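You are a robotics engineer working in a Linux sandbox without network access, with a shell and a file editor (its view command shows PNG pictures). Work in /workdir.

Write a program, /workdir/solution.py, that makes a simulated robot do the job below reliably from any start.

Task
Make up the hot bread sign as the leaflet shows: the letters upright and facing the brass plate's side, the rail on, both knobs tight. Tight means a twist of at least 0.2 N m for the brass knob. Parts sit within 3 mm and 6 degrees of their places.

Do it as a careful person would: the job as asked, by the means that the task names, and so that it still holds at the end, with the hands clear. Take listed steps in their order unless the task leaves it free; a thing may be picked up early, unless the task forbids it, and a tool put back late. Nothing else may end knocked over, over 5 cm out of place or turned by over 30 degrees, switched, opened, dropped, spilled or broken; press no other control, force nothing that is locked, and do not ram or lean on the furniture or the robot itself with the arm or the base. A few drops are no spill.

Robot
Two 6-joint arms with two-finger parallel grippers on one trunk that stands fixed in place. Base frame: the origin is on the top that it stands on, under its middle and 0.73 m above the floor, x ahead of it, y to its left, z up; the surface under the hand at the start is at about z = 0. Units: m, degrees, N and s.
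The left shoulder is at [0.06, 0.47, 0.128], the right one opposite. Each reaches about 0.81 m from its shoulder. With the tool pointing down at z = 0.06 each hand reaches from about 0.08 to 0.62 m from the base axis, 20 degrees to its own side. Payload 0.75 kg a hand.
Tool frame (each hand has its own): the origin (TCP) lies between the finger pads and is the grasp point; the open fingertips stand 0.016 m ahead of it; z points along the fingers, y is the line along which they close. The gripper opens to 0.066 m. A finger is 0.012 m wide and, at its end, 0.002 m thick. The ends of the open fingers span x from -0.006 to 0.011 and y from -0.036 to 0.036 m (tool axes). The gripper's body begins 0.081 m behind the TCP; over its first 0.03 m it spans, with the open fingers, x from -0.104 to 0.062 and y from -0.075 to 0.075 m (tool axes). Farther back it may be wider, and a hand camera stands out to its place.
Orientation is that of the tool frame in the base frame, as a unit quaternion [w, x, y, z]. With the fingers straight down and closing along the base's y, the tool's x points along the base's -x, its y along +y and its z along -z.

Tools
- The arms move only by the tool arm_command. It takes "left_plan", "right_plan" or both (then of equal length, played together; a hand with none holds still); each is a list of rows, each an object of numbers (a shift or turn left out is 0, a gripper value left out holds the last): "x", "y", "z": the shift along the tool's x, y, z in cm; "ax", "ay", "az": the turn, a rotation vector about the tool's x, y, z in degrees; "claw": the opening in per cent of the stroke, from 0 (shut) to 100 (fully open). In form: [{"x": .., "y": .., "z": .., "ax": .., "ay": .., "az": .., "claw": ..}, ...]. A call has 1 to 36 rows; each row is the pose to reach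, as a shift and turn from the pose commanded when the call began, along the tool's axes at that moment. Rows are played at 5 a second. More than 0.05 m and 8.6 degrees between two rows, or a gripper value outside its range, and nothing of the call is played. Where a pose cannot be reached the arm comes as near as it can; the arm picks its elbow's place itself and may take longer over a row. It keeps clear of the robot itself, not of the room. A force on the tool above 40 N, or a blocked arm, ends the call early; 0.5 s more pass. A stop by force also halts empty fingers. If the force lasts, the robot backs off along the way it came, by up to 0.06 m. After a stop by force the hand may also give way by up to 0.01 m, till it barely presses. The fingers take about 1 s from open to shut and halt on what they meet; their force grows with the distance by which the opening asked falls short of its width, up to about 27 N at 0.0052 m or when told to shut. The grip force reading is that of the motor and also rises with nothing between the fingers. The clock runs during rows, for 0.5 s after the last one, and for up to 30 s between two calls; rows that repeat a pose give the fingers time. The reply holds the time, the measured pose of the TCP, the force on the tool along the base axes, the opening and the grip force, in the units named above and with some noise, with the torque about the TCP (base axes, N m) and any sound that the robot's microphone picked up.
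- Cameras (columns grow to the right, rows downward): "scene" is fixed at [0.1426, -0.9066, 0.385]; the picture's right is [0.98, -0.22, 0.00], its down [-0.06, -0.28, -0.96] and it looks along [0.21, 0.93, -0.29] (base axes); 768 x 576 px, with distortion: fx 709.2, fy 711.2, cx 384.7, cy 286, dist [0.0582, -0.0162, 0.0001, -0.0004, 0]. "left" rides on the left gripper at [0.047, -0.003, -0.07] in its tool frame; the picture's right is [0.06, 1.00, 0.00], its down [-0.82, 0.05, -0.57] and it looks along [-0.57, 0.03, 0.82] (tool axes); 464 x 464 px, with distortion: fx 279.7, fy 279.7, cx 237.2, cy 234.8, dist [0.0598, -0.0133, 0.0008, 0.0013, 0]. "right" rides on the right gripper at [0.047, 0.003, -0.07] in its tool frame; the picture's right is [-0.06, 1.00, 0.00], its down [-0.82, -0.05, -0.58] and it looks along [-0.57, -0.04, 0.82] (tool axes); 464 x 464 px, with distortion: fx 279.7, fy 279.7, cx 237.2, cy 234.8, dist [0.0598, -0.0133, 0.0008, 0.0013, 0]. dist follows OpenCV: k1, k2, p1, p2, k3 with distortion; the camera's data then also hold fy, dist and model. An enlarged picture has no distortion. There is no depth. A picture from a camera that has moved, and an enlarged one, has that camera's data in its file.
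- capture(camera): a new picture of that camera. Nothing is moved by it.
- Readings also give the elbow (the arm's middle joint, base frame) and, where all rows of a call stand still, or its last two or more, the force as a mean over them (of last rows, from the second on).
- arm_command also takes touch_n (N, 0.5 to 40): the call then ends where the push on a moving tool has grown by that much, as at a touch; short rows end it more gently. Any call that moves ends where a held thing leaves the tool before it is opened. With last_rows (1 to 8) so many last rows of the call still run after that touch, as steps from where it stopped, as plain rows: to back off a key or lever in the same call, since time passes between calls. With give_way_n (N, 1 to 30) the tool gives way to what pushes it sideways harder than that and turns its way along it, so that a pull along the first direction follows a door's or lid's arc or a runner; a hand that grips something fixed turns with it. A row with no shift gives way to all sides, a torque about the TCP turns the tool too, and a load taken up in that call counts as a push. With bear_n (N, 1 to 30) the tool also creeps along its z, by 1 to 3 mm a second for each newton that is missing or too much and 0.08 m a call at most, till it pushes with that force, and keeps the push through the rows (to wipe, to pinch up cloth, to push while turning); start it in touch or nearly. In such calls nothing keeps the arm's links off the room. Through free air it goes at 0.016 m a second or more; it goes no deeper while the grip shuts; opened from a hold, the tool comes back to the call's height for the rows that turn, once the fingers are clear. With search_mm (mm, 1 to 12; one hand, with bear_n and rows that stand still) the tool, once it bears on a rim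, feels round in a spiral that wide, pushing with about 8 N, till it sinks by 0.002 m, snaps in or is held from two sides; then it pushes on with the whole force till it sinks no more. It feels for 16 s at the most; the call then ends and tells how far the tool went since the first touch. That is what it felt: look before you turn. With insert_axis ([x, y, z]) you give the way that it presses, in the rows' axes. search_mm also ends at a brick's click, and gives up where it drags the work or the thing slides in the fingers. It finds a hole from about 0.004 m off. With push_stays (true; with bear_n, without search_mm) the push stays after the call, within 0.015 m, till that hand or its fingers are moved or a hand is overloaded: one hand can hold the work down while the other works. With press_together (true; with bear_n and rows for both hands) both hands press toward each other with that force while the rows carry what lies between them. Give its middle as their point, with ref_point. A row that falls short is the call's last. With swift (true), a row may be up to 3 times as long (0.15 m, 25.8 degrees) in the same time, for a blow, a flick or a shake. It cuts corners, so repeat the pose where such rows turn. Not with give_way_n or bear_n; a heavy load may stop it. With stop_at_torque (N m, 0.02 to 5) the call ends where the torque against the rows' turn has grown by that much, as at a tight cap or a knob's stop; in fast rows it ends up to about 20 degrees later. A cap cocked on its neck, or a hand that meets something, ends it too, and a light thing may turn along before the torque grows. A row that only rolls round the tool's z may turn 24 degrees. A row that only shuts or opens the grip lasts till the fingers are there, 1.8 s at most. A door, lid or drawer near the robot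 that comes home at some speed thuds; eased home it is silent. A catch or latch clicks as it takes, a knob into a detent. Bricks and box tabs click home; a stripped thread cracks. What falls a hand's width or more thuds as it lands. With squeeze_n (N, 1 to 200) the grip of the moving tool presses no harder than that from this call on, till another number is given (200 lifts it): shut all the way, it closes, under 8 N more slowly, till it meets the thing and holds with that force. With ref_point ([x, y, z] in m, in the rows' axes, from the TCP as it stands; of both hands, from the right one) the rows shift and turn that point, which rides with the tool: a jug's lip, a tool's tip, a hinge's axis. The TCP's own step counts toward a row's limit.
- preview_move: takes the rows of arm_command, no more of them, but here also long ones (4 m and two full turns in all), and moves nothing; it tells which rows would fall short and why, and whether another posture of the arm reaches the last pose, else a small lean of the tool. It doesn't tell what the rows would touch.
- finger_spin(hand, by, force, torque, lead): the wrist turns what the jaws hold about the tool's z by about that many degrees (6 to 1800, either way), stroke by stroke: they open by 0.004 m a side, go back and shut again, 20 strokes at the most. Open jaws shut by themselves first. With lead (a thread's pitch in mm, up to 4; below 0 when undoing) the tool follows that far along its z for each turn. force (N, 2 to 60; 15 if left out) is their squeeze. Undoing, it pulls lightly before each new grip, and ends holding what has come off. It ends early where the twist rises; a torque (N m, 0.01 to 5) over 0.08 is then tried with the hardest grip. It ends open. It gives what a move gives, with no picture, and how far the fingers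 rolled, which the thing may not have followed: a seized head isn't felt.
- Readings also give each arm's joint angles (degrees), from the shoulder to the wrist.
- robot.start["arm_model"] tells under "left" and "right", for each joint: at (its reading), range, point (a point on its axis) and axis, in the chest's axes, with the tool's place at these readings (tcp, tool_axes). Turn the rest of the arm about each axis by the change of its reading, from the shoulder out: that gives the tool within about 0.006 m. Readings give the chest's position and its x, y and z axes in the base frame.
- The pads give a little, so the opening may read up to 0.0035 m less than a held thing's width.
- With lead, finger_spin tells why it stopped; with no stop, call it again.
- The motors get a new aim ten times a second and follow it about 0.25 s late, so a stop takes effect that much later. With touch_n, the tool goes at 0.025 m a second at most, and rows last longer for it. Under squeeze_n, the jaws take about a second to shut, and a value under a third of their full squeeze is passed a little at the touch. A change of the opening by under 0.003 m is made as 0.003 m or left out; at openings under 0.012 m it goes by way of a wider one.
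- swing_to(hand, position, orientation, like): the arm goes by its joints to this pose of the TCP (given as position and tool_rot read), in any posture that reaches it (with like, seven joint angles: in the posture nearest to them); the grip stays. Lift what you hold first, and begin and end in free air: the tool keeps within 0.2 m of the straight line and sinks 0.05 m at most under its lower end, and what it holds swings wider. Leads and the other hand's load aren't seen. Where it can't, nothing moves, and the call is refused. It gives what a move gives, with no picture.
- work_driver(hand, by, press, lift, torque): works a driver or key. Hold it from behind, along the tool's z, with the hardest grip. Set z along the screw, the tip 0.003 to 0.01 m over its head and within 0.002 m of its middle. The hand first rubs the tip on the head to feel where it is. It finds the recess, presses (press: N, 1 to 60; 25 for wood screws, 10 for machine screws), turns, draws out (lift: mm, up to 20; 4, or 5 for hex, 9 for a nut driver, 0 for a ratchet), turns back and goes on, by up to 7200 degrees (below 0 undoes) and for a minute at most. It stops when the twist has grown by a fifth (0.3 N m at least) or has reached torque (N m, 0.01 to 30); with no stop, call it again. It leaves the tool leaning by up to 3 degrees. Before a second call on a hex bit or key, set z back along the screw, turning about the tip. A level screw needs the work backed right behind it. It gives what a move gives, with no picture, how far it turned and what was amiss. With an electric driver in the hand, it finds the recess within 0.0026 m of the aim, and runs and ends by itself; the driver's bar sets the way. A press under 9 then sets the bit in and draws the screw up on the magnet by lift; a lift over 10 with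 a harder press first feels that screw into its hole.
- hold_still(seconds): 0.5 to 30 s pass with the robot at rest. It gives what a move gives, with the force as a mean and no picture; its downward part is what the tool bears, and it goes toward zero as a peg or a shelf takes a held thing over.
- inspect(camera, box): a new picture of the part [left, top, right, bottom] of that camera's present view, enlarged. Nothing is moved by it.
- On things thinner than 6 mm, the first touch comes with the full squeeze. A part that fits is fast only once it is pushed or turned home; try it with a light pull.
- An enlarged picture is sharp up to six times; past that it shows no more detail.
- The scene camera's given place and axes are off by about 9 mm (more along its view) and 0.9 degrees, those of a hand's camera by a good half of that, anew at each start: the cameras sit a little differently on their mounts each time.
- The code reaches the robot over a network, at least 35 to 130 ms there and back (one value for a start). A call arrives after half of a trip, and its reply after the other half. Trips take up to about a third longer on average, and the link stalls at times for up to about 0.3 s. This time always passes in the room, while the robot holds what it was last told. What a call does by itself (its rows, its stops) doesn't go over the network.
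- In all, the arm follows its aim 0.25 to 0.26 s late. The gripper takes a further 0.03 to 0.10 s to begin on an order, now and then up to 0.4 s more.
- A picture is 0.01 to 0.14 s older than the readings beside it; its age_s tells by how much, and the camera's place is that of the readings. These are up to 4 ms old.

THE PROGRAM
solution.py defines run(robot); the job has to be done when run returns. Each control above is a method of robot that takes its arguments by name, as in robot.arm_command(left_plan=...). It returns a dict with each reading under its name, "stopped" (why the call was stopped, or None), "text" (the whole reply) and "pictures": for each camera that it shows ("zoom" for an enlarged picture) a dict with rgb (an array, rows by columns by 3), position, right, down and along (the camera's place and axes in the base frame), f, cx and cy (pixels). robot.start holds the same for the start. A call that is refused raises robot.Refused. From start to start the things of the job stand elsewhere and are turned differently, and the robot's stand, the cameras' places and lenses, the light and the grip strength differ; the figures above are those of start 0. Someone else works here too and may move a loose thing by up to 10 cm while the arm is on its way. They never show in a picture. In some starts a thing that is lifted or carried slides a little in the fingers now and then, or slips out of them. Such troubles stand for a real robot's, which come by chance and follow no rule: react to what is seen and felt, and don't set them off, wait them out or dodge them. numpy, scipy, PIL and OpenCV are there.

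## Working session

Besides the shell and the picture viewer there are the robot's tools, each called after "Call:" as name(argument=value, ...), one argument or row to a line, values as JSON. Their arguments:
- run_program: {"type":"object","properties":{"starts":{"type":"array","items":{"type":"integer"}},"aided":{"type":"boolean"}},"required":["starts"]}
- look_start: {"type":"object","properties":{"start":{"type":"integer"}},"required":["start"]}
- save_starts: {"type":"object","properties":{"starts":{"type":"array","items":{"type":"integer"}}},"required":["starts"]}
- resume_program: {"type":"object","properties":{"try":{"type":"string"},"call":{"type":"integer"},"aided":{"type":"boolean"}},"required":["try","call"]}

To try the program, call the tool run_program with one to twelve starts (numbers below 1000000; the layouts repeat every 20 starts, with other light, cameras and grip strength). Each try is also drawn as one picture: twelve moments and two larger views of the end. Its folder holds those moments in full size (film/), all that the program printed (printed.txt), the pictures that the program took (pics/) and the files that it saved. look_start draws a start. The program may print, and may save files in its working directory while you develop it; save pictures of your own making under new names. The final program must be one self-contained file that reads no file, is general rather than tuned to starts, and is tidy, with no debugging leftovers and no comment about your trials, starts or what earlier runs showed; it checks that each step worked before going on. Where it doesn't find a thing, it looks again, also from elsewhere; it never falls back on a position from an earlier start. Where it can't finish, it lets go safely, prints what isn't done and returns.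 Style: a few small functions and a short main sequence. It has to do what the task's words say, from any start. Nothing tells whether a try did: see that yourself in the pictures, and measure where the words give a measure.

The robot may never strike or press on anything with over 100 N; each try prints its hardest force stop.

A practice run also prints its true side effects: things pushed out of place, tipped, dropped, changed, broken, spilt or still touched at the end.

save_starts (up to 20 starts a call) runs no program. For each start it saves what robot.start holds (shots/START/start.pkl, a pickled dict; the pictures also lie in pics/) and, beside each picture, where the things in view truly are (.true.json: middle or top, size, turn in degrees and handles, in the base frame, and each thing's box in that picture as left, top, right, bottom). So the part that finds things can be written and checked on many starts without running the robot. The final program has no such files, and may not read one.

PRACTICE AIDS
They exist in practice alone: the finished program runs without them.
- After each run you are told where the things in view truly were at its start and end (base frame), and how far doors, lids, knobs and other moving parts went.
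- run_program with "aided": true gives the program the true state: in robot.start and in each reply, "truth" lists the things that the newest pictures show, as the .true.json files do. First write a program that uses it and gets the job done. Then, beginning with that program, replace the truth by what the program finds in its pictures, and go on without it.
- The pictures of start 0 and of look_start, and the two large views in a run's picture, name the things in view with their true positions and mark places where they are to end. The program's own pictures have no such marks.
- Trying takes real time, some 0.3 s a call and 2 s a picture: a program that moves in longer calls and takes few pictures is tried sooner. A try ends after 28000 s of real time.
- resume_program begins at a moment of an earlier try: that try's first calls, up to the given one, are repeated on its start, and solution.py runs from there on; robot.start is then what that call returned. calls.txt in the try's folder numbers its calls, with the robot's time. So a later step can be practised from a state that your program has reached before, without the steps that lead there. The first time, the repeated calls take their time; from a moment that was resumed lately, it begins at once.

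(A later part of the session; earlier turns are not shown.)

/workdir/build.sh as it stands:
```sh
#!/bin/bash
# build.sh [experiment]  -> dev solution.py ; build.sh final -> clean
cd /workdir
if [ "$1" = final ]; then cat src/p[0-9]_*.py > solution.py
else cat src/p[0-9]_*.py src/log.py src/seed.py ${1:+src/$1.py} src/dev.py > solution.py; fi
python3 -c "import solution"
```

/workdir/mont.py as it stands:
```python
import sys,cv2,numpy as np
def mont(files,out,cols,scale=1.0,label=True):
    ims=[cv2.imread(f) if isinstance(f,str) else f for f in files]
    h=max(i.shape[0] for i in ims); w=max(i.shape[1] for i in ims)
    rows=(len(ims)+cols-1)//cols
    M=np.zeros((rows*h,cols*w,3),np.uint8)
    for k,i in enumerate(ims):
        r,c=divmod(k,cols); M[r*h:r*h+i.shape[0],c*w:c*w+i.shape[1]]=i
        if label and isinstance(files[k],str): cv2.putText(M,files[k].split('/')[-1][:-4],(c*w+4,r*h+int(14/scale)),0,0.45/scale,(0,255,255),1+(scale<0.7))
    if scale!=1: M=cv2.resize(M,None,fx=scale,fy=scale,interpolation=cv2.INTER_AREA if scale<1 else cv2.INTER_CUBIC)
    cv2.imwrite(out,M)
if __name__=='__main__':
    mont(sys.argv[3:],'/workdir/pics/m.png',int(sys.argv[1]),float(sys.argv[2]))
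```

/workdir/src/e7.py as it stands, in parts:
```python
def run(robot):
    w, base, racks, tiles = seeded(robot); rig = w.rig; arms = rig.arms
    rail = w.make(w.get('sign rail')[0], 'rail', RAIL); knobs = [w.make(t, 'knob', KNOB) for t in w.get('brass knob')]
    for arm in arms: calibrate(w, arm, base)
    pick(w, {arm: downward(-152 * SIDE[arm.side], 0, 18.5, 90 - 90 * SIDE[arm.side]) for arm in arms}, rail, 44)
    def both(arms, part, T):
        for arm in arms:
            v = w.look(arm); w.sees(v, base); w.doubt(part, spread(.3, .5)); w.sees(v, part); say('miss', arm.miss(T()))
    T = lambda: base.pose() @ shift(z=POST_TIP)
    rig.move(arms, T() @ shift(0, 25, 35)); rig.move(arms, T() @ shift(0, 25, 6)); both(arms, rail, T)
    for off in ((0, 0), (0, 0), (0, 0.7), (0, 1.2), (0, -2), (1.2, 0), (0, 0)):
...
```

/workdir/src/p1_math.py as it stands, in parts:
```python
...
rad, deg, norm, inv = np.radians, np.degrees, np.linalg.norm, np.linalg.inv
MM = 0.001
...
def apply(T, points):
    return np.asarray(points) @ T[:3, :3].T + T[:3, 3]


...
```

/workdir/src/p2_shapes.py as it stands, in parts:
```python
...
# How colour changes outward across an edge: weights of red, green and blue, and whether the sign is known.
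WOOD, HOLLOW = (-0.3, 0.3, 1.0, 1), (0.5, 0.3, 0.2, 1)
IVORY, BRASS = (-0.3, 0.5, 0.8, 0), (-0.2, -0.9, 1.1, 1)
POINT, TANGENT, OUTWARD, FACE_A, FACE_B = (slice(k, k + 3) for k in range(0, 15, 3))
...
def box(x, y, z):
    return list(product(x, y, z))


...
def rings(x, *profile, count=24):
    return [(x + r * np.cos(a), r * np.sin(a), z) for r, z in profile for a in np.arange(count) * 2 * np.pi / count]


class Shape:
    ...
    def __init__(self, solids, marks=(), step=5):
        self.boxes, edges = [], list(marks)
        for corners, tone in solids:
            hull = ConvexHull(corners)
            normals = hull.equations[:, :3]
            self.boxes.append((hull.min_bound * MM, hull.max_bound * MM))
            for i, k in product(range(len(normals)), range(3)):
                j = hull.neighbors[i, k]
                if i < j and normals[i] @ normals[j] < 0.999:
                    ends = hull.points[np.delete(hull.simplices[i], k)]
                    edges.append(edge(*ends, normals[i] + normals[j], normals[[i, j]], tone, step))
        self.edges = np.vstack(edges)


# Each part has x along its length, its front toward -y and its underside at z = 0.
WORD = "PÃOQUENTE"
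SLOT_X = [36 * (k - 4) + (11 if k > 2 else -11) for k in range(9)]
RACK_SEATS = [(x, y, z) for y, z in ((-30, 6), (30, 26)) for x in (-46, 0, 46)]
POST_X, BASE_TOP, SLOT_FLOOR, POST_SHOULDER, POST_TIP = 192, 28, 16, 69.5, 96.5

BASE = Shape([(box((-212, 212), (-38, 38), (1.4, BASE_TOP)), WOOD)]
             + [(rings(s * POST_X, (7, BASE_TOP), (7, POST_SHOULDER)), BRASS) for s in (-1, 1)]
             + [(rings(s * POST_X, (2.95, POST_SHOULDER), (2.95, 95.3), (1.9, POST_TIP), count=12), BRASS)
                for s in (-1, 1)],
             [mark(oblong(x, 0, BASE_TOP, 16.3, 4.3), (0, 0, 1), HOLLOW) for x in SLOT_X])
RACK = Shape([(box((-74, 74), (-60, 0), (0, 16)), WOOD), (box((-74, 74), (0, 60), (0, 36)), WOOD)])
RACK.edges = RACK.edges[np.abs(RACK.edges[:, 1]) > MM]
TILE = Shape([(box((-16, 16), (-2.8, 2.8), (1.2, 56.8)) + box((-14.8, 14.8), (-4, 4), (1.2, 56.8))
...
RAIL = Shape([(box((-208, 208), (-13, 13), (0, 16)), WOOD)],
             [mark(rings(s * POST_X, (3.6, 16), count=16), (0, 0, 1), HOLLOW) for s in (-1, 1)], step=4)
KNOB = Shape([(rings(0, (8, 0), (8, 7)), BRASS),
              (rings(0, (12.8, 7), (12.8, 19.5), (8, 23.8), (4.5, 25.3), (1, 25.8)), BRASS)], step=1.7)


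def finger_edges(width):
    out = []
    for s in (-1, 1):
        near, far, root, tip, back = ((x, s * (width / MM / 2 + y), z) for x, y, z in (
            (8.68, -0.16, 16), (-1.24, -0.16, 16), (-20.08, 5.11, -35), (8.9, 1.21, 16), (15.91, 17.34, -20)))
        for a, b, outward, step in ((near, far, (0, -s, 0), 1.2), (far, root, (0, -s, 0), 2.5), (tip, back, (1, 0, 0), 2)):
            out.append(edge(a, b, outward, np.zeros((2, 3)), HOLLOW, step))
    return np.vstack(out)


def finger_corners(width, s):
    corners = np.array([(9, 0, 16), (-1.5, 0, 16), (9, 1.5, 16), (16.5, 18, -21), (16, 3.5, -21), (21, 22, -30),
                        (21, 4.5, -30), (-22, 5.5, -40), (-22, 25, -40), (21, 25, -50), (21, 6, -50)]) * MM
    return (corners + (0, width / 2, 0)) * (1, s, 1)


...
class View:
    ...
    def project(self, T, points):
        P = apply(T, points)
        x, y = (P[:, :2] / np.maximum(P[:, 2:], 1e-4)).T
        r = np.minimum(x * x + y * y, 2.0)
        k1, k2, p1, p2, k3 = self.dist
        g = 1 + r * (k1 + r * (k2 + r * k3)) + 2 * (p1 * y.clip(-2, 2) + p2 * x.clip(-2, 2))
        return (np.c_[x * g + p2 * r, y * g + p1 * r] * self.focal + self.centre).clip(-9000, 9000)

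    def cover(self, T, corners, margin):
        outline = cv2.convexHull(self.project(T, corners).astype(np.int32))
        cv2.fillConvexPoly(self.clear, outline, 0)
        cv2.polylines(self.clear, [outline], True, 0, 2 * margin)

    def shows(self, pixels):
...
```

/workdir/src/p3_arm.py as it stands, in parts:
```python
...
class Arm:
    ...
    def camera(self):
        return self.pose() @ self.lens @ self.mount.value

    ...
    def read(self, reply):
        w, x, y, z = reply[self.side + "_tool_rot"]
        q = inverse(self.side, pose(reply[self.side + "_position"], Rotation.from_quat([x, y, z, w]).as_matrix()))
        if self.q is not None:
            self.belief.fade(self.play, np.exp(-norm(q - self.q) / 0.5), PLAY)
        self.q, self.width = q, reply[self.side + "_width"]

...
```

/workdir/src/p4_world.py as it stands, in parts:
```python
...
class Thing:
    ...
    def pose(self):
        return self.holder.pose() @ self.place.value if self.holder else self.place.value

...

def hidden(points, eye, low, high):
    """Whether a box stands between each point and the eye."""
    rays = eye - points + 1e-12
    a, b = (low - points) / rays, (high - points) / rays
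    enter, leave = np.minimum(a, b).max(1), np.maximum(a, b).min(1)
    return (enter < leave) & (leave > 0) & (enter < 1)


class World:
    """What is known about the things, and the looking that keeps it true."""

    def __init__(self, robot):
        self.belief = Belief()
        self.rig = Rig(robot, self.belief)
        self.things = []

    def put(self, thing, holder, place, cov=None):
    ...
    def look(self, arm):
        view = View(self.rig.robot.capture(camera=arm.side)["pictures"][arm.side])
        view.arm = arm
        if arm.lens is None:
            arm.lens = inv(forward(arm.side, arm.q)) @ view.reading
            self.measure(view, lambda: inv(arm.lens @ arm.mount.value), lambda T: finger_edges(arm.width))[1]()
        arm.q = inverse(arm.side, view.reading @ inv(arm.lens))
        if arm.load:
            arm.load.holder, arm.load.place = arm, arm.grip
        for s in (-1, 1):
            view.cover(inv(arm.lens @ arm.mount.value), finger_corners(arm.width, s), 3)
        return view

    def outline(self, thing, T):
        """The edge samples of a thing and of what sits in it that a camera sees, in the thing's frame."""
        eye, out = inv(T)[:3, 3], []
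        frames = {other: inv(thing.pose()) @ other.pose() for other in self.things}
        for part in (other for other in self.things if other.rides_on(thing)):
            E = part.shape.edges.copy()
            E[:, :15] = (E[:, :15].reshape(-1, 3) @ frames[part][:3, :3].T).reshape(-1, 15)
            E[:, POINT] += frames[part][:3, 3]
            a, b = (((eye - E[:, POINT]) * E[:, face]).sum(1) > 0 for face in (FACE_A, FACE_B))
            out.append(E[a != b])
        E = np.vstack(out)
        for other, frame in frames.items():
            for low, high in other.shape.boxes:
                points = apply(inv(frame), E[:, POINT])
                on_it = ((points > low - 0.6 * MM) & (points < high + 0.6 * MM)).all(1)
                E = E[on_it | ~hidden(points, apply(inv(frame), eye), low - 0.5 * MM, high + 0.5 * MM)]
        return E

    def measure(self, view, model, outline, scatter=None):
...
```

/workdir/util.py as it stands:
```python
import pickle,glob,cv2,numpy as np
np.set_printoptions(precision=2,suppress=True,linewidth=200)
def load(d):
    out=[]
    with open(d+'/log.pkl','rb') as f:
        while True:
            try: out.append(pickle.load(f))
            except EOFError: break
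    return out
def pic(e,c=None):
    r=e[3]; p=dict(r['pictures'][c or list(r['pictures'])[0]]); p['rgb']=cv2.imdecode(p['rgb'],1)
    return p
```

```bash
cd /workdir && f=runs/012_start0/dev.txt; grep -E "HOVER|DOWN -7|HOME|grasp|width" $f | awk '$1<170' | sed 's/array//g' | cut -c1-170; awk '$1>=160' $f | grep -v -E "sees base|miss" | sed 's/ d\[.*->/ ->/' | cut -c1-260 | head -70
```

```text
32 grasp err [([0.18, 0.08, -0.4 ]), ([-0.73, 0.1 , 0.89])]
33 width [0.0255, 0.0252]
49 HOVER (0, 0) [([0.33, -0.59, 2.35]), ([0.22, 0.48, 2.47])]
51 DOWN -7 [(([0.35, -0.86, -8.45]), [0.5, -2.7, 6.3]), (([0.36, 0.13, -6.7 ]), [1.9, 2.3, 7.2])]
60 HOVER (0, 0) [([-0.14, -0.16, 2.88]), ([-0.06, -0.03, 2.32])]
62 DOWN -7 [(([-0.39, -0.18, -8.4 ]), [0.0, -1.5, 5.7]), (([-0.26, 0.28, -6.81]), [4.1, 2.3, 6.9])]
72 HOVER (0, 0.7) [([-0.24, 0.95, 1.9 ]), ([-0.09, 1.06, 2.35])]
74 DOWN -7 [(([-0.01, -0.43, -8.15]), [-0.1, -3.7, 6.1]), (([0.2 , 0.36, -6.73]), [3.9, 2.2, 6.7])]
84 HOVER (0, 1.2) [([0.38, 0.69, 1.9 ]), ([0.34, 1.48, 1.35])]
86 DOWN -7 [(([0.88, 1.3 , 0.26]), [-0.3, -2.1, 22.5]), (([1.21, 0.91, -7.33]), [-0.7, -4.3, 3.0])]
97 HOVER (0, -2) [([-1.92, -1.51, 1.16]), ([1.18, -0.73, 3.02])]
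99 DOWN -7 [(([-1.97, -1.3 , -9.06]), [-3.1, 8.8, 6.6]), (([0.63, -1.36, -1.35]), [6.6, -0.5, 14.9])]
112 HOVER (1.2, 0) [([0.75, 0.57, 2.58]), ([2.91, 1.15, 2.13])]
114 DOWN -7 [(([0.62, 0.64, -9.29]), [-2.0, 3.6, 6.0]), (([2.8 , 0.31, -7.97]), [5.8, -4.6, 8.2])]
127 HOVER (0, 0) [([0.15, -1.24, 1.98]), ([1.14, -1.11, 1.51])]
129 DOWN -7 [(([0.26, -0.56, -7.57]), [-4.3, 0.2, 8.8]), (([1. , 0.83, -8.16]), [4.4, -10.2, 6.9])]
143 HOME [(([4.31, 1.42, -19.81]), [0.1, -0.8, 17.5]), (([0.37, 2.03, -26.33]), [5.7, 2.0, 19.7])]
156 grasp err [([-1.32, 0.71, -0.83])]
157 width [0.0]
162 l MISSES knob 0.03/11 0.04/11 -> [-0.6 1.3 20.7] [179.5 0.2 90.3]
168 l MISSES knob -0.00/11 -> [-0.6 1.3 20.7] [179.5 0.2 90.3]
173 HOVER (0, 0) [-0.54 -0.62 3.68]
174 DOWN -1 [-0.31 0.34 -1.31] [0.8, -1.3, 6.7]
175 DOWN -7 [-0.16 1.31 -3.42] [1.4, -3.9, 16.4]
177 l MISSES knob 0.19/11 0.18/11 -> [-0.6 1.3 20.7] [179.5 0.2 90.3]
178 HOVER (0.7, 0) [0.87 0.29 2.15]
179 DOWN -1 [0.61 0.11 -0.12] [1.6, -1.3, 5.6]
180 DOWN -7 [0.71 0.76 -3.53] [3.5, -4.1, 17.2]
183 l MISSES knob 0.00/0 -> [-0.6 1.3 20.7] [179.5 0.2 90.3]
184 HOVER (1.4, 0) [1.65 0. 1.42]
185 DOWN -1 [1.62 0.63 -0.94] [-3.1, 5.4, 1.5]
186 DOWN -7 [1.66 0.4 -3.63] [2.5, -3.1, 14.3]
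188 l MISSES knob 0.12/10 0.21/10 -> [-0.6 1.3 20.7] [179.5 0.2 90.3]
190 HOVER (0, 0) [-0.19 -0.25 2.59]
191 DOWN -1 [-0.19 -0.12 -0.5 ] [0.9, -1.0, 7.2]
192 DOWN -7 [0.1 0.15 -3.92] [3.0, -5.1, 17.4]
193 REPLY {'stopped': 'the jaws are shut, and hold nothing', 'fingers rolled': 0.0, 'strokes': 0}
193 t: 209.1 left_position: [0.2839, 0.1834, 0.1106] left_tool_rot: [0.012, 0.354, 0.935, 0.019] left_force: [-1.9, 3.3, -0.4] left_mean force: [-0.98, 1.28, 2.65] left_wrist_torque: [-0.36, -0.25, -0.01] left_width: 0.0 left_grasp_force: 21.1 left_joint angle
198 l MISSES knob 0.02/76 0.11/76 -> [-192. 0. 85.5] [0. 0. 0.]
200 r MISSES knob 0.55/76 0.56/76 -> [520. -387. 0.] [0. 0. 0.]
202 r sees knob 0.56/75 0.56/75 -> [520.7 -388.1 -0. ] [0. 0. -0.1]
207 grasp err [array([1.21, 0.75, 0.23])]
208 width [0.0249]
213 r MISSES base 0.47/106 0.53/111 -> [294.8 -5.9 0. ] [0. 0. -85.7]
213 r MISSES knob 0.44/58 0.64/58 -> [0.5 1.1 21.5] [-179.9 -0.1 -89.6]
217 r MISSES base 0.47/101 0.51/106 -> [294.8 -5.9 0. ] [0. 0. -85.7]
217 r MISSES knob 0.51/56 0.63/58 -> [0.5 1.1 21.5] [-179.9 -0.1 -89.6]
221 HOVER (0, 0) [-0.15 -0.06 1.65]
222 DOWN -1 [-0.91 0.31 -0.73] [-1.1, -1.7, 5.4]
223 DOWN -7 [-1.13 0.09 -5.02] [2.6, 6.4, 16.3]
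229 r MISSES base 0.51/94 0.48/94 -> [294.8 -5.9 0. ] [0. 0. -85.7]
229 r sees knob 0.68/54 0.73/54 -> [-0.6 1.7 23. ] [179.7 0.5 -89.4]
234 HOVER (0.7, 0) [0.17 -0.85 0.68]
235 DOWN -1 [0.26 -1.23 -2.24] [-0.9, 0.2, -3.3]
236 DOWN -7 [0.95 -2.24 -4.91] [4.3, -2.0, 13.5]
242 r MISSES base 0.46/100 0.44/102 -> [294.7 -6. 0. ] [0. 0. -85.7]
242 r sees knob 0.33/54 0.78/54 -> [-0.5 1.3 26.2] [176.6 1.5 -89.7]
247 HOVER (1.4, 0) [0.82 -0.04 1.89]
248 DOWN -1 [1.17 -1.54 -2.82] [2.2, 1.4, -0.3]
249 DOWN -7 [1.95 -2.17 -6.35] [1.8, 4.4, 13.3]
253 r MISSES base 0.45/110 0.44/110 -> [294.7 -6. 0. ] [0. 0. -85.7]
253 r sees knob 0.70/54 0.84/54 -> [-0.3 1.2 27.9] [175.6 1.7 -89.6]
258 HOVER (0, 0) [0.49 -0.47 1.8 ]
259 DOWN -1 [1.06 -1.46 -1.89] [-1.0, -0.4, -0.7]
260 DOWN -7 [2.06 -2.82 -6.99] [1.1, -4.2, 4.5]
261 REPLY {'fingers rolled': 204.0, 'strokes': 5}
261 t: 350.6 left_position: [0.2845, 0.1835, 0.152] left_tool_rot: [0.015, 0.352, 0.936, 0.019] left_force: [-0.5, -1.4, -7.8] left_mean force: [0.83, -1.42, -7.85] left_wrist_torque: [-0.35, -0.16, -0.03] left_width: 0.0438 left_grasp_force: 0.1 left_joint an
264 REPLY {'stopped': 'the twist at the wrist rose to the torque asked for', 'fingers rolled': 22.0, 'strokes': 2}
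264 [-3.78 3.29 -47.83] 173.98728535677097 0.0658
268 REPLY {'stopped': 'stopped in row 3 (right hand): the held thing left the tool; the commanded pose is now the measured one', 'stopped in row 3 (right hand)': 'the held thing left the tool; the commanded pose is now the measured one'}
269 TROUBLE the arm fell short: stopped in row 3 (right hand): the held thing left the tool; the commanded pose is now the measured one
269 END real 382 cpu 13
```

```bash
cd /workdir && python3 mont.py 4 0.42 runs/012_start0/f{038,039,046,152,153,202,213,229}.jpg 2>&1 | tail -1; ls runs/012_start0/f*.jpg | sed 's/.*\/f//; s/.jpg//' | tr '\n' ' '; grep -E "sees|MISS" runs/012_start0/dev.txt | awk '$1>20 && $1<60' | cut -c1-150; python3 - <<'E'
from util import *
L=load('runs/012_start0')
for e in L:
    if e[0] in (260,261,262,264,265): print(e[0],e[1],e[3]['t'],e[3]['right_position'],e[3]['right_joint angles'],e[3]['right_width'],e[3]['right_wrist_torque'],e[3]['text'].split('chest axes')[1][60:])
E
```

```text
AttributeError: 'NoneType' object has no attribute 'shape'
009 011 013 016 018 020 023 025 027 028 038 039 043 044 057 058 069 070 078 079 091 092 106 107 121 122 146 147 149 151 162 168 177 183 188 198 200 202 213 217 229 242 253 23 l sees rail 0.63/244 0.63/244 d[0.9 -0.1 1.4] [-0. -0.3 0.6] -> [438. -3.4 18. ] [0. -0. -88.5]
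25 r sees rail 0.69/247 0.70/246 d[5.1 0.9 -0.5] [-0. -0.1 -0.2] -> [435.8 -5.2 18. ] [0. -0. -88.6]
27 l MISSES rail 0.53/166 0.54/165 -> [435.8 -5.2 18. ] [0. -0. -88.6]
28 r sees rail 0.60/189 0.61/189 d[1.1 -0.9 0.2] [0.1 0. 0. ] -> [435.7 -5.3 18. ] [0. -0. -88.6]
38 l sees base 0.67/83 0.69/82 d[-1.6 -0.2 -0.3] [0.1 0. 0.1] -> [289.9 -3.2 -0. ] [0. 0. -84.]
38 l sees rail 0.68/98 0.70/102 d[0.2 -1.9 5.8] [0. -1.7 -1. ] -> [-152.6 -2.1 12.2] [180. 1.8 -179.2]
39 r sees base 0.79/99 0.79/98 d[0.3 -0.5 0.3] [-0.2 -0. -0.1] -> [290. -3.1 0. ] [0. 0. -84.1]
39 r MISSES rail 0.53/119 0.56/119 -> [-152. -1.4 19. ] [-179.9 0.1 0.3]
43 l sees base 0.95/88 d[-0. 0.1 -0.1] [0. 0. -0.] -> [290.1 -3.2 0. ] [0. 0. -84.1]
43 l sees rail 0.63/95 0.70/81 d[0.1 0.2 2.5] [0.2 -0.6 -0. ] -> [-152.6 -1.8 9.7] [-179.9 2.4 -179.2]
44 r sees base 0.98/137 d[0.1 0.2 0.3] [0. -0. -0.] -> [290.1 -3.1 0. ] [0. 0. -84.1]
44 r MISSES rail 0.31/107 0.61/97 -> [-152. -1.4 19. ] [-179.9 0.1 0.3]
57 l sees base 0.92/65 d[0. -0. 0.] [-0. -0. -0.] -> [290.1 -3.1 0. ] [0. 0. -84.1]
57 l sees rail 0.63/91 0.66/90 d[-0. -0.2 2.3] [-0.1 -0.7 -0.1] -> [-152.5 -2.1 7.4] [-180. 3. -179.1]
58 r sees base 0.99/137 d[0.2 -0. 0. ] [-0. -0. -0.] -> [290.1 -3.2 0. ] [0. 0. -84.1]
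58 r MISSES rail 0.37/103 0.62/98 -> [-152. -1.4 19. ] [-179.9 0.1 0.3]
260 arm_command 275.2 [0.3082, -0.2058, 0.1227] [44.4, 2.0, 0.0, 108.3, 4.9, 66.7, -13.0] 0.0244 [-0.28, 0.51, 0.05] 
261 finger_spin 350.6 [0.3102, -0.2011, 0.1058] [43.8, 3.8, 0.0, 109.6, 6.7, 63.3, 146.7] 0.0661 [-0.14, 0.0, 0.12] s rolled: 204.0
strokes: 5
262 swing_to 351.5 [0.31, -0.2013, 0.1057] [43.8, 3.8, 0.0, 109.6, 6.7, 63.4, 146.7] 0.0661 [0.2, -0.41, -0.04] 
264 finger_spin 430.0 [0.3091, -0.1977, 0.082] [43.9, 6.6, 0.0, 111.0, 7.8, 60.1, 173.9] 0.0658 [0.23, -0.15, -0.07] s rolled: 22.0
strokes: 2
stopped: the twist at the wrist rose to the torque asked for
265 swing_to 430.9 [0.3086, -0.1981, 0.082] [43.9, 6.6, 0.0, 111.0, 7.8, 60.3, 173.9] 0.0658 [0.23, -0.35, 0.04] 
```

```bash
cd /workdir && python3 mont.py 4 0.42 runs/012_start0/f{027,038,039,043,044,151,202,213,217,229,253,147}.jpg
```

```text
(no output)
```

View /workdir/pics/m.png

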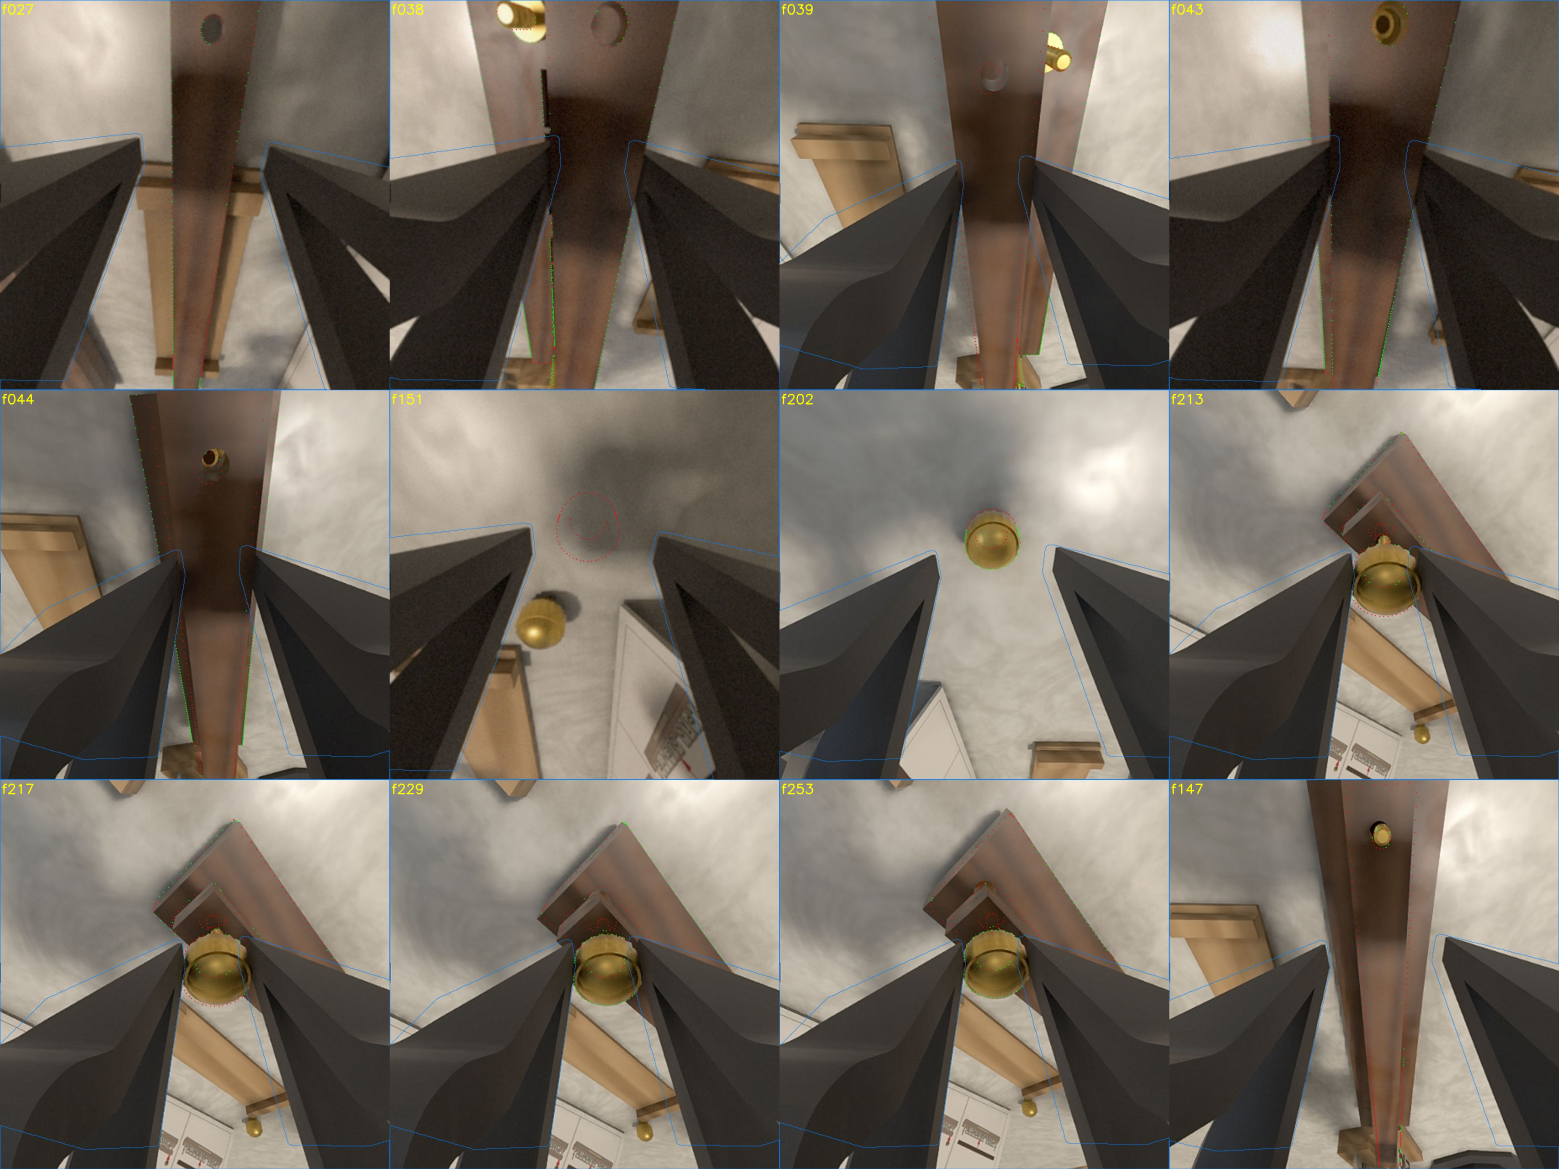

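```bash
cd /workdir && cat > crop.py <<'E'
import sys,cv2,numpy as np
from mont import mont
# crop.py dir size name:cx,cy (in 0..1)
d=sys.argv[1]; h=int(sys.argv[2]); ims=[]
for a in sys.argv[3:]:
    n,c=a.split(':'); im=cv2.imread(f'{d}/f{int(n):03d}.jpg'); x,y=[int(np.clip(float(v)*928,h,928-h)) for v in c.split(',')]
    i=cv2.resize(im[y-h:y+h,x-h:x+h],(480,480),interpolation=cv2.INTER_CUBIC); cv2.putText(i,n,(4,16),0,.6,(0,255,255),1); ims.append(i)
mont(ims,'pics/m.png',3)
E
python3 crop.py runs/012_start0 110 202:.55,.4 213:.55,.48 253:.55,.48 27:.54,.1 28:.5,.2 44:.54,.18
```

```text
(no output)
```

View /workdir/pics/m.png

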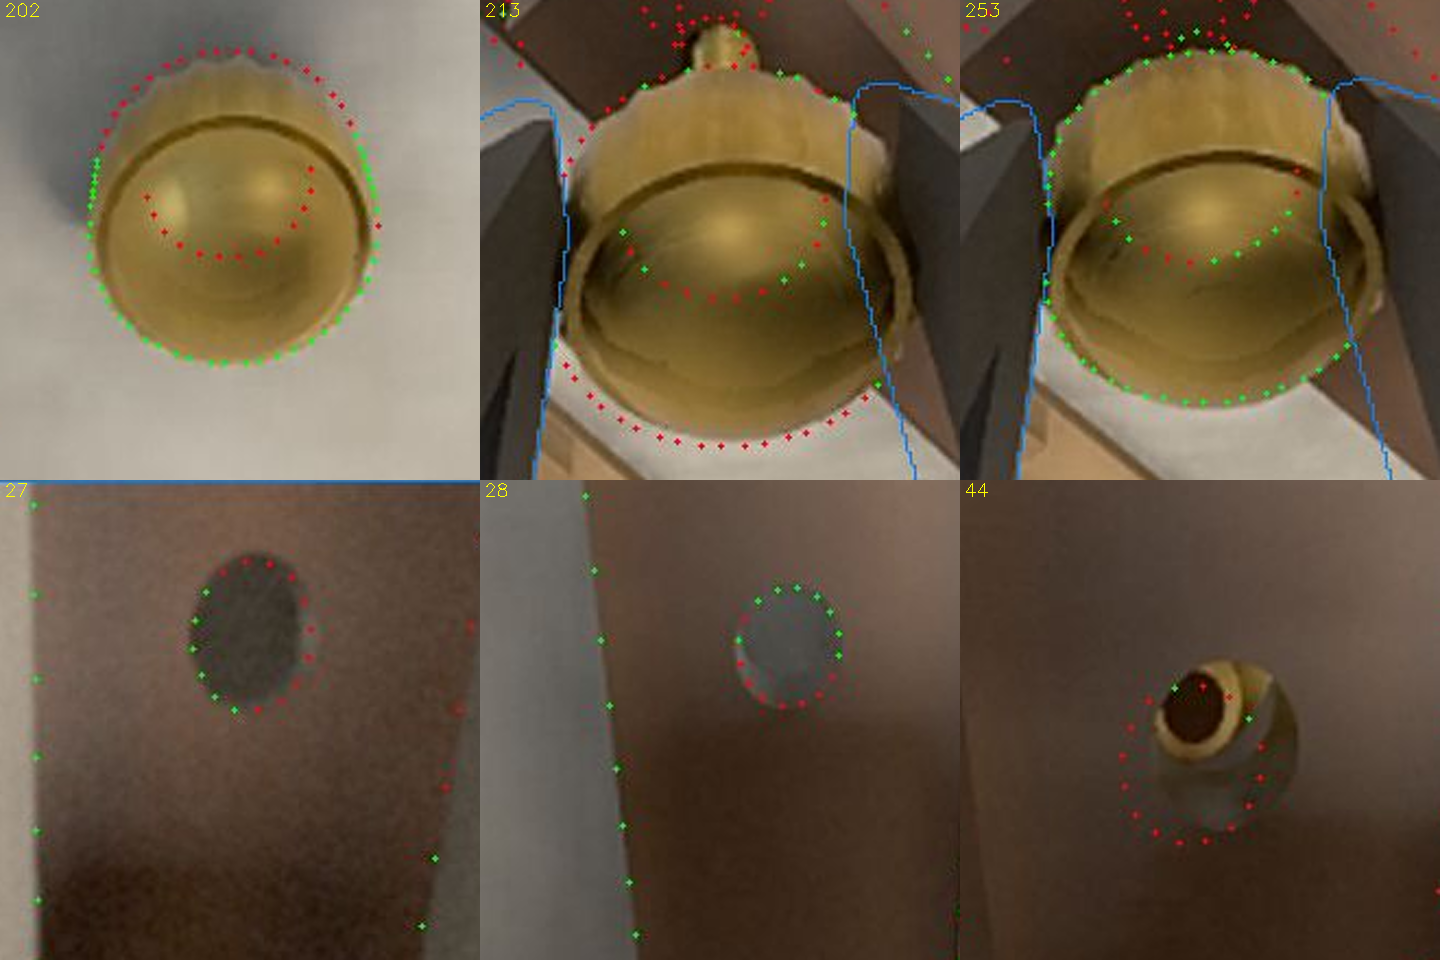

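```bash
cd /workdir && python3 - <<'E'
from util import *
L=load('runs/012_start0')
for e in L:
    if e[0] in (223,236,260,261,264): print(e[0],[t for t in e[3]['truth'] if t['name']=='brass knob' and t['centre'][1]<0])
s=open('src/p2_shapes.py').read()
s=s.replace('''        self.boxes, edges = [], list(marks)
''','''        self.solids, edges = [], list(marks)
''').replace('''            self.boxes.append((hull.min_bound * MM, hull.max_bound * MM))
''','''            self.solids.append(np.unique(hull.equations.round(5), axis=0) * (1, 1, 1, MM))
''').replace('''        self.edges = np.vstack(edges)
''','''        self.edges = np.vstack(edges)
        self.low, self.high = self.edges[:, POINT].min(0), self.edges[:, POINT].max(0)
        self.middle = (self.low + self.high) / 2

    def gap(self, points):
        """About how far the nearest of the points is from the shape."""
        return min((points @ planes[:, :3].T + planes[:, 3]).max(1).min() for planes in self.solids)

    def hides(self, points, eye):
        hidden = np.zeros(len(points), bool)
        for planes in self.solids:
            start, end = (p @ planes[:, :3].T + planes[:, 3] + 0.2 * MM for p in (points, eye))
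            crossing = start / (start - end + 1e-12)
            hidden |= np.where(end < start, crossing, 0).max(1) < np.where(end < start, 1, crossing).min(1)
        return hidden
''')
s=s.replace('''WOOD, HOLLOW = (-0.3, 0.3, 1.0, 1), (0.5, 0.3, 0.2, 1)''','''WOOD, HOLLOW, HOLE = (-1.2, 1.0, 0.7, 1), (0.5, 0.3, 0.2, 1), (-1.8, 1.3, 0.9, 0)''')
s=s.replace("count=16), (0, 0, 1), HOLLOW)","count=16), (0, 0, 1), HOLE)").replace("(rings(0, (8, 0), (8, 7)), BRASS)","(rings(0, (8, 0), (8, 9)), BRASS)").replace("(12.8, 7), (12.8, 19.5)","(12.6, 8), (12.6, 19.7)")
open('src/p2_shapes.py','w').write(s)
s=open('src/p4_world.py').read()
i=s.index('def hidden('); j=s.index('class World')
s=s[:i]+s[j:]
i=s.index('            for low, high in other.shape.boxes'); j=s.index('        return E\n')
s=s[:i]+'''            E = E[~other.shape.hides(apply(inv(frame), E[:, POINT]), apply(inv(frame), eye))]
'''+s[j:]
s=s.replace('''        for s in (-1, 1):
            view.cover(inv(arm.lens @ arm.mount.value), finger_corners(arm.width, s), 3)
''','''        for hand in self.rig.arms:
            for corners in [finger_corners(hand.width, s) for s in (-1, 1)] + [PALM] * (hand is not arm):
                view.cover(inv(arm.camera()) @ hand.pose(), corners, 3)
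''')
open('src/p4_world.py','w').write(s)
s=open('src/p2_shapes.py').read()
s=s.replace('''

def finger_edges''','''PALM = np.array(box((-104, 62), (-75, 75), (-200, -81))) * MM


def finger_edges''',1)
s=s.replace('''        outline = cv2.convexHull(self.project(T, corners).astype(np.int32))
        cv2.fillConvexPoly(self.clear, outline, 0)
        cv2.polylines(self.clear, [outline], True, 0, 2 * margin)
''','''        ahead = corners[apply(T, corners)[:, 2] > 0.005]
        if len(ahead):
            outline = cv2.convexHull(self.project(T, ahead).astype(np.int32))
            cv2.fillConvexPoly(self.clear, outline, 0)
            cv2.polylines(self.clear, [outline], True, 0, 2 * margin)
''')
open('src/p2_shapes.py','w').write(s)
E
./build.sh e7 && python3 replay.py runs/012_start0 258; grep -E "sees|MISS|END" /tmp/rp/dev.txt | awk '$1<60 || $1>199' | cut -c1-150
```

```text
223 [{'name': 'brass knob', 'centre': [0.31, -0.194, 0.104], 'size': [0.026, 0.026, 0.026], 'yaw': -164.0, 'tilt': 0, 'foot_top_z': [0.091, 0.117]}]
236 [{'name': 'brass knob', 'centre': [0.311, -0.198, 0.104], 'size': [0.026, 0.026, 0.026], 'yaw': -167.0, 'tilt': 0, 'foot_top_z': [0.091, 0.117]}]
260 [{'name': 'brass knob', 'centre': [0.311, -0.2, 0.104], 'size': [0.026, 0.026, 0.026], 'yaw': -169.0, 'tilt': 0, 'foot_top_z': [0.091, 0.117]}]
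261 [{'name': 'brass knob', 'centre': [0.311, -0.2, 0.104], 'size': [0.026, 0.026, 0.026], 'yaw': -4.0, 'tilt': 0, 'foot_top_z': [0.091, 0.117]}]
264 [{'name': 'brass knob', 'centre': [0.311, -0.2, 0.104], 'size': [0.026, 0.026, 0.026], 'yaw': -4.0, 'tilt': 0, 'foot_top_z': [0.091, 0.117]}]
9 l sees base 0.92/299 d[-5.4 27.9 1.5] [2.5 -0.4 5.2] -> [290.1 0.2 -0. ] [0. -0. -83.5]
11 l sees base 0.84/569 0.85/570 d[4.1 4.3 -1.5] [0.8 0.5 0.2] -> [290.5 -1. -0. ] [0. 0. -84.1]
13 l sees base 0.92/432 d[-0.1 2.2 1.3] [0.1 -0. 0.1] -> [291. -2.1 -0. ] [0. 0. -83.9]
16 r sees base 0.95/398 d[-6.1 -22.6 1.9] [-2.8 1. 1.6] -> [291.7 -1.9 -0. ] [0. 0. -83.8]
18 r sees base 0.74/575 0.94/577 d[9.5 -1.4 -3.9] [-0.5 -1. 0. ] -> [292.4 -7.6 -0. ] [0. 0. -83.9]
20 r sees base 0.95/430 d[0.9 2.4 0.6] [-0.1 -0.1 -0. ] -> [292.5 -5.7 -0. ] [0. 0. -84.2]
23 l MISSES rail 0.51/244 0.51/244 -> [438. -3. 18.] [0. 0. -89.]
25 r sees rail 0.61/247 0.61/247 d[5.3 0.8 -0.5] [-0. -0.1 0.4] -> [438.1 -6.6 18. ] [-0. -0. -88.6]
27 l MISSES rail 0.38/167 0.39/167 -> [438.1 -6.6 18. ] [-0. -0. -88.6]
28 r sees rail 0.58/189 0.59/189 d[1. -1. 0.3] [0.2 0. 0. ] -> [438. -6.8 18. ] [-0. -0. -88.6]
37 END real 2 cpu 2Traceback (most recent call last):
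  File "/workdir/replay.py", line 31, in <module>
    go(module('/workdir/solution.py'),sys.argv[1],int(sys.argv[2]) if len(sys.argv)>2 else 10**9)
    ~~^^^^^^^^^^^^^^^^^^^^^^^^^^^^^^^^^^^^^^^^^^^^^^^^^^^^^^^^^^^^^^^^^^^^^^^^^^^^^^^^^^^^^^^^^^^
  File "/workdir/replay.py", line 28, in go
    try: m.run(Replay(d,last))
         ~~~~~^^^^^^^^^^^^^^^^
  File "/workdir/solution.py", line 800, in run
    try: _run(DEV['robot'])
         ~~~~^^^^^^^^^^^^^^
  File "/workdir/solution.py", line 718, in run
    pick(w, {arm: downward(-152 * SIDE[arm.side], 0, 18.5, 90 - 90 * SIDE[arm.side]) for arm in arms}, rail, 44)
    ~~~~^^^^^^^^^^^^^^^^^^^^^^^^^^^^^^^^^^^^^^^^^^^^^^^^^^^^^^^^^^^^^^^^^^^^^^^^^^^^^^^^^^^^^^^^^^^^^^^^^^^^^^^^
  File "/workdir/solution.py", line 707, in pick
    rig.lift(arms, 25, 5, push=(0, 0, 0)); rig.lift(arms, 90)
    ~~~~~~~~^^^^^^^^^^^^^^^^^^^^^^^^^^^^^
  File "/workdir/solution.py", line 542, in lift
    self.glide({arm: shift(z=mm) @ arm.tip() for arm in arms}, step, **options)
    ~~~~~~~~~~^^^^^^^^^^^^^^^^^^^^^^^^^^^^^^^^^^^^^^^^^^^^^^^^^^^^^^^^^^^^^^^^^
  File "/workdir/solution.py", line 534, in glide
    self.follow({arm: [arm.joints(between(arm.tip(), T, (k + 1) / count)) for k in range(count)]
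    ~~~~~~~~~~~^^^^^^^^^^^^^^^^^^^^^^^^^^^^^^^^^^^^^^^^^^^^^^^^^^^^^^^^^^^^^^^^^^^^^^^^^^^^^^^^^
                 for arm, T in goals.items()}, **options)
                 ^^^^^^^^^^^^^^^^^^^^^^^^^^^^^^^^^^^^^^^^
  File "/workdir/solution.py", line 528, in follow
    raise Trouble(f"the arm fell short: {stopped}")
sol.Trouble: the arm fell short: None
```

```bash
cd /workdir && grep -E "sees" runs/012_start0/dev.txt | head -6 | cut -c1-150; python3 mont.py 2 0.8 /tmp/rp/f{016,023,025,027}.jpg
```

```text
9 l sees base 0.93/297 d[-5.4 28. 1.4] [2.6 -0.3 5.2] -> [290. 0.1 -0. ] [0. -0. -83.4]
11 l sees base 0.80/562 0.81/562 d[4.2 4.4 -1. ] [0.7 0.4 0.2] -> [290.5 -1. -0. ] [0. 0. -84.1]
13 l sees base 0.87/431 d[-0.2 2.3 1.5] [0.1 -0. 0. ] -> [291. -2.2 -0. ] [0. 0. -83.9]
16 r sees base 0.95/393 d[-6.1 -22.6 1.9] [-2.9 1. 1.6] -> [291.7 -1.9 -0. ] [0. 0. -83.8]
18 r sees base 0.73/568 0.94/568 d[9.7 -1.5 -4. ] [-0.4 -1. 0. ] -> [292.3 -7.8 -0. ] [0. 0. -83.9]
20 r sees base 0.92/429 d[0.8 2.6 0.5] [-0.1 -0.1 -0. ] -> [292.3 -5.8 -0. ] [0. 0. -84.2]
```

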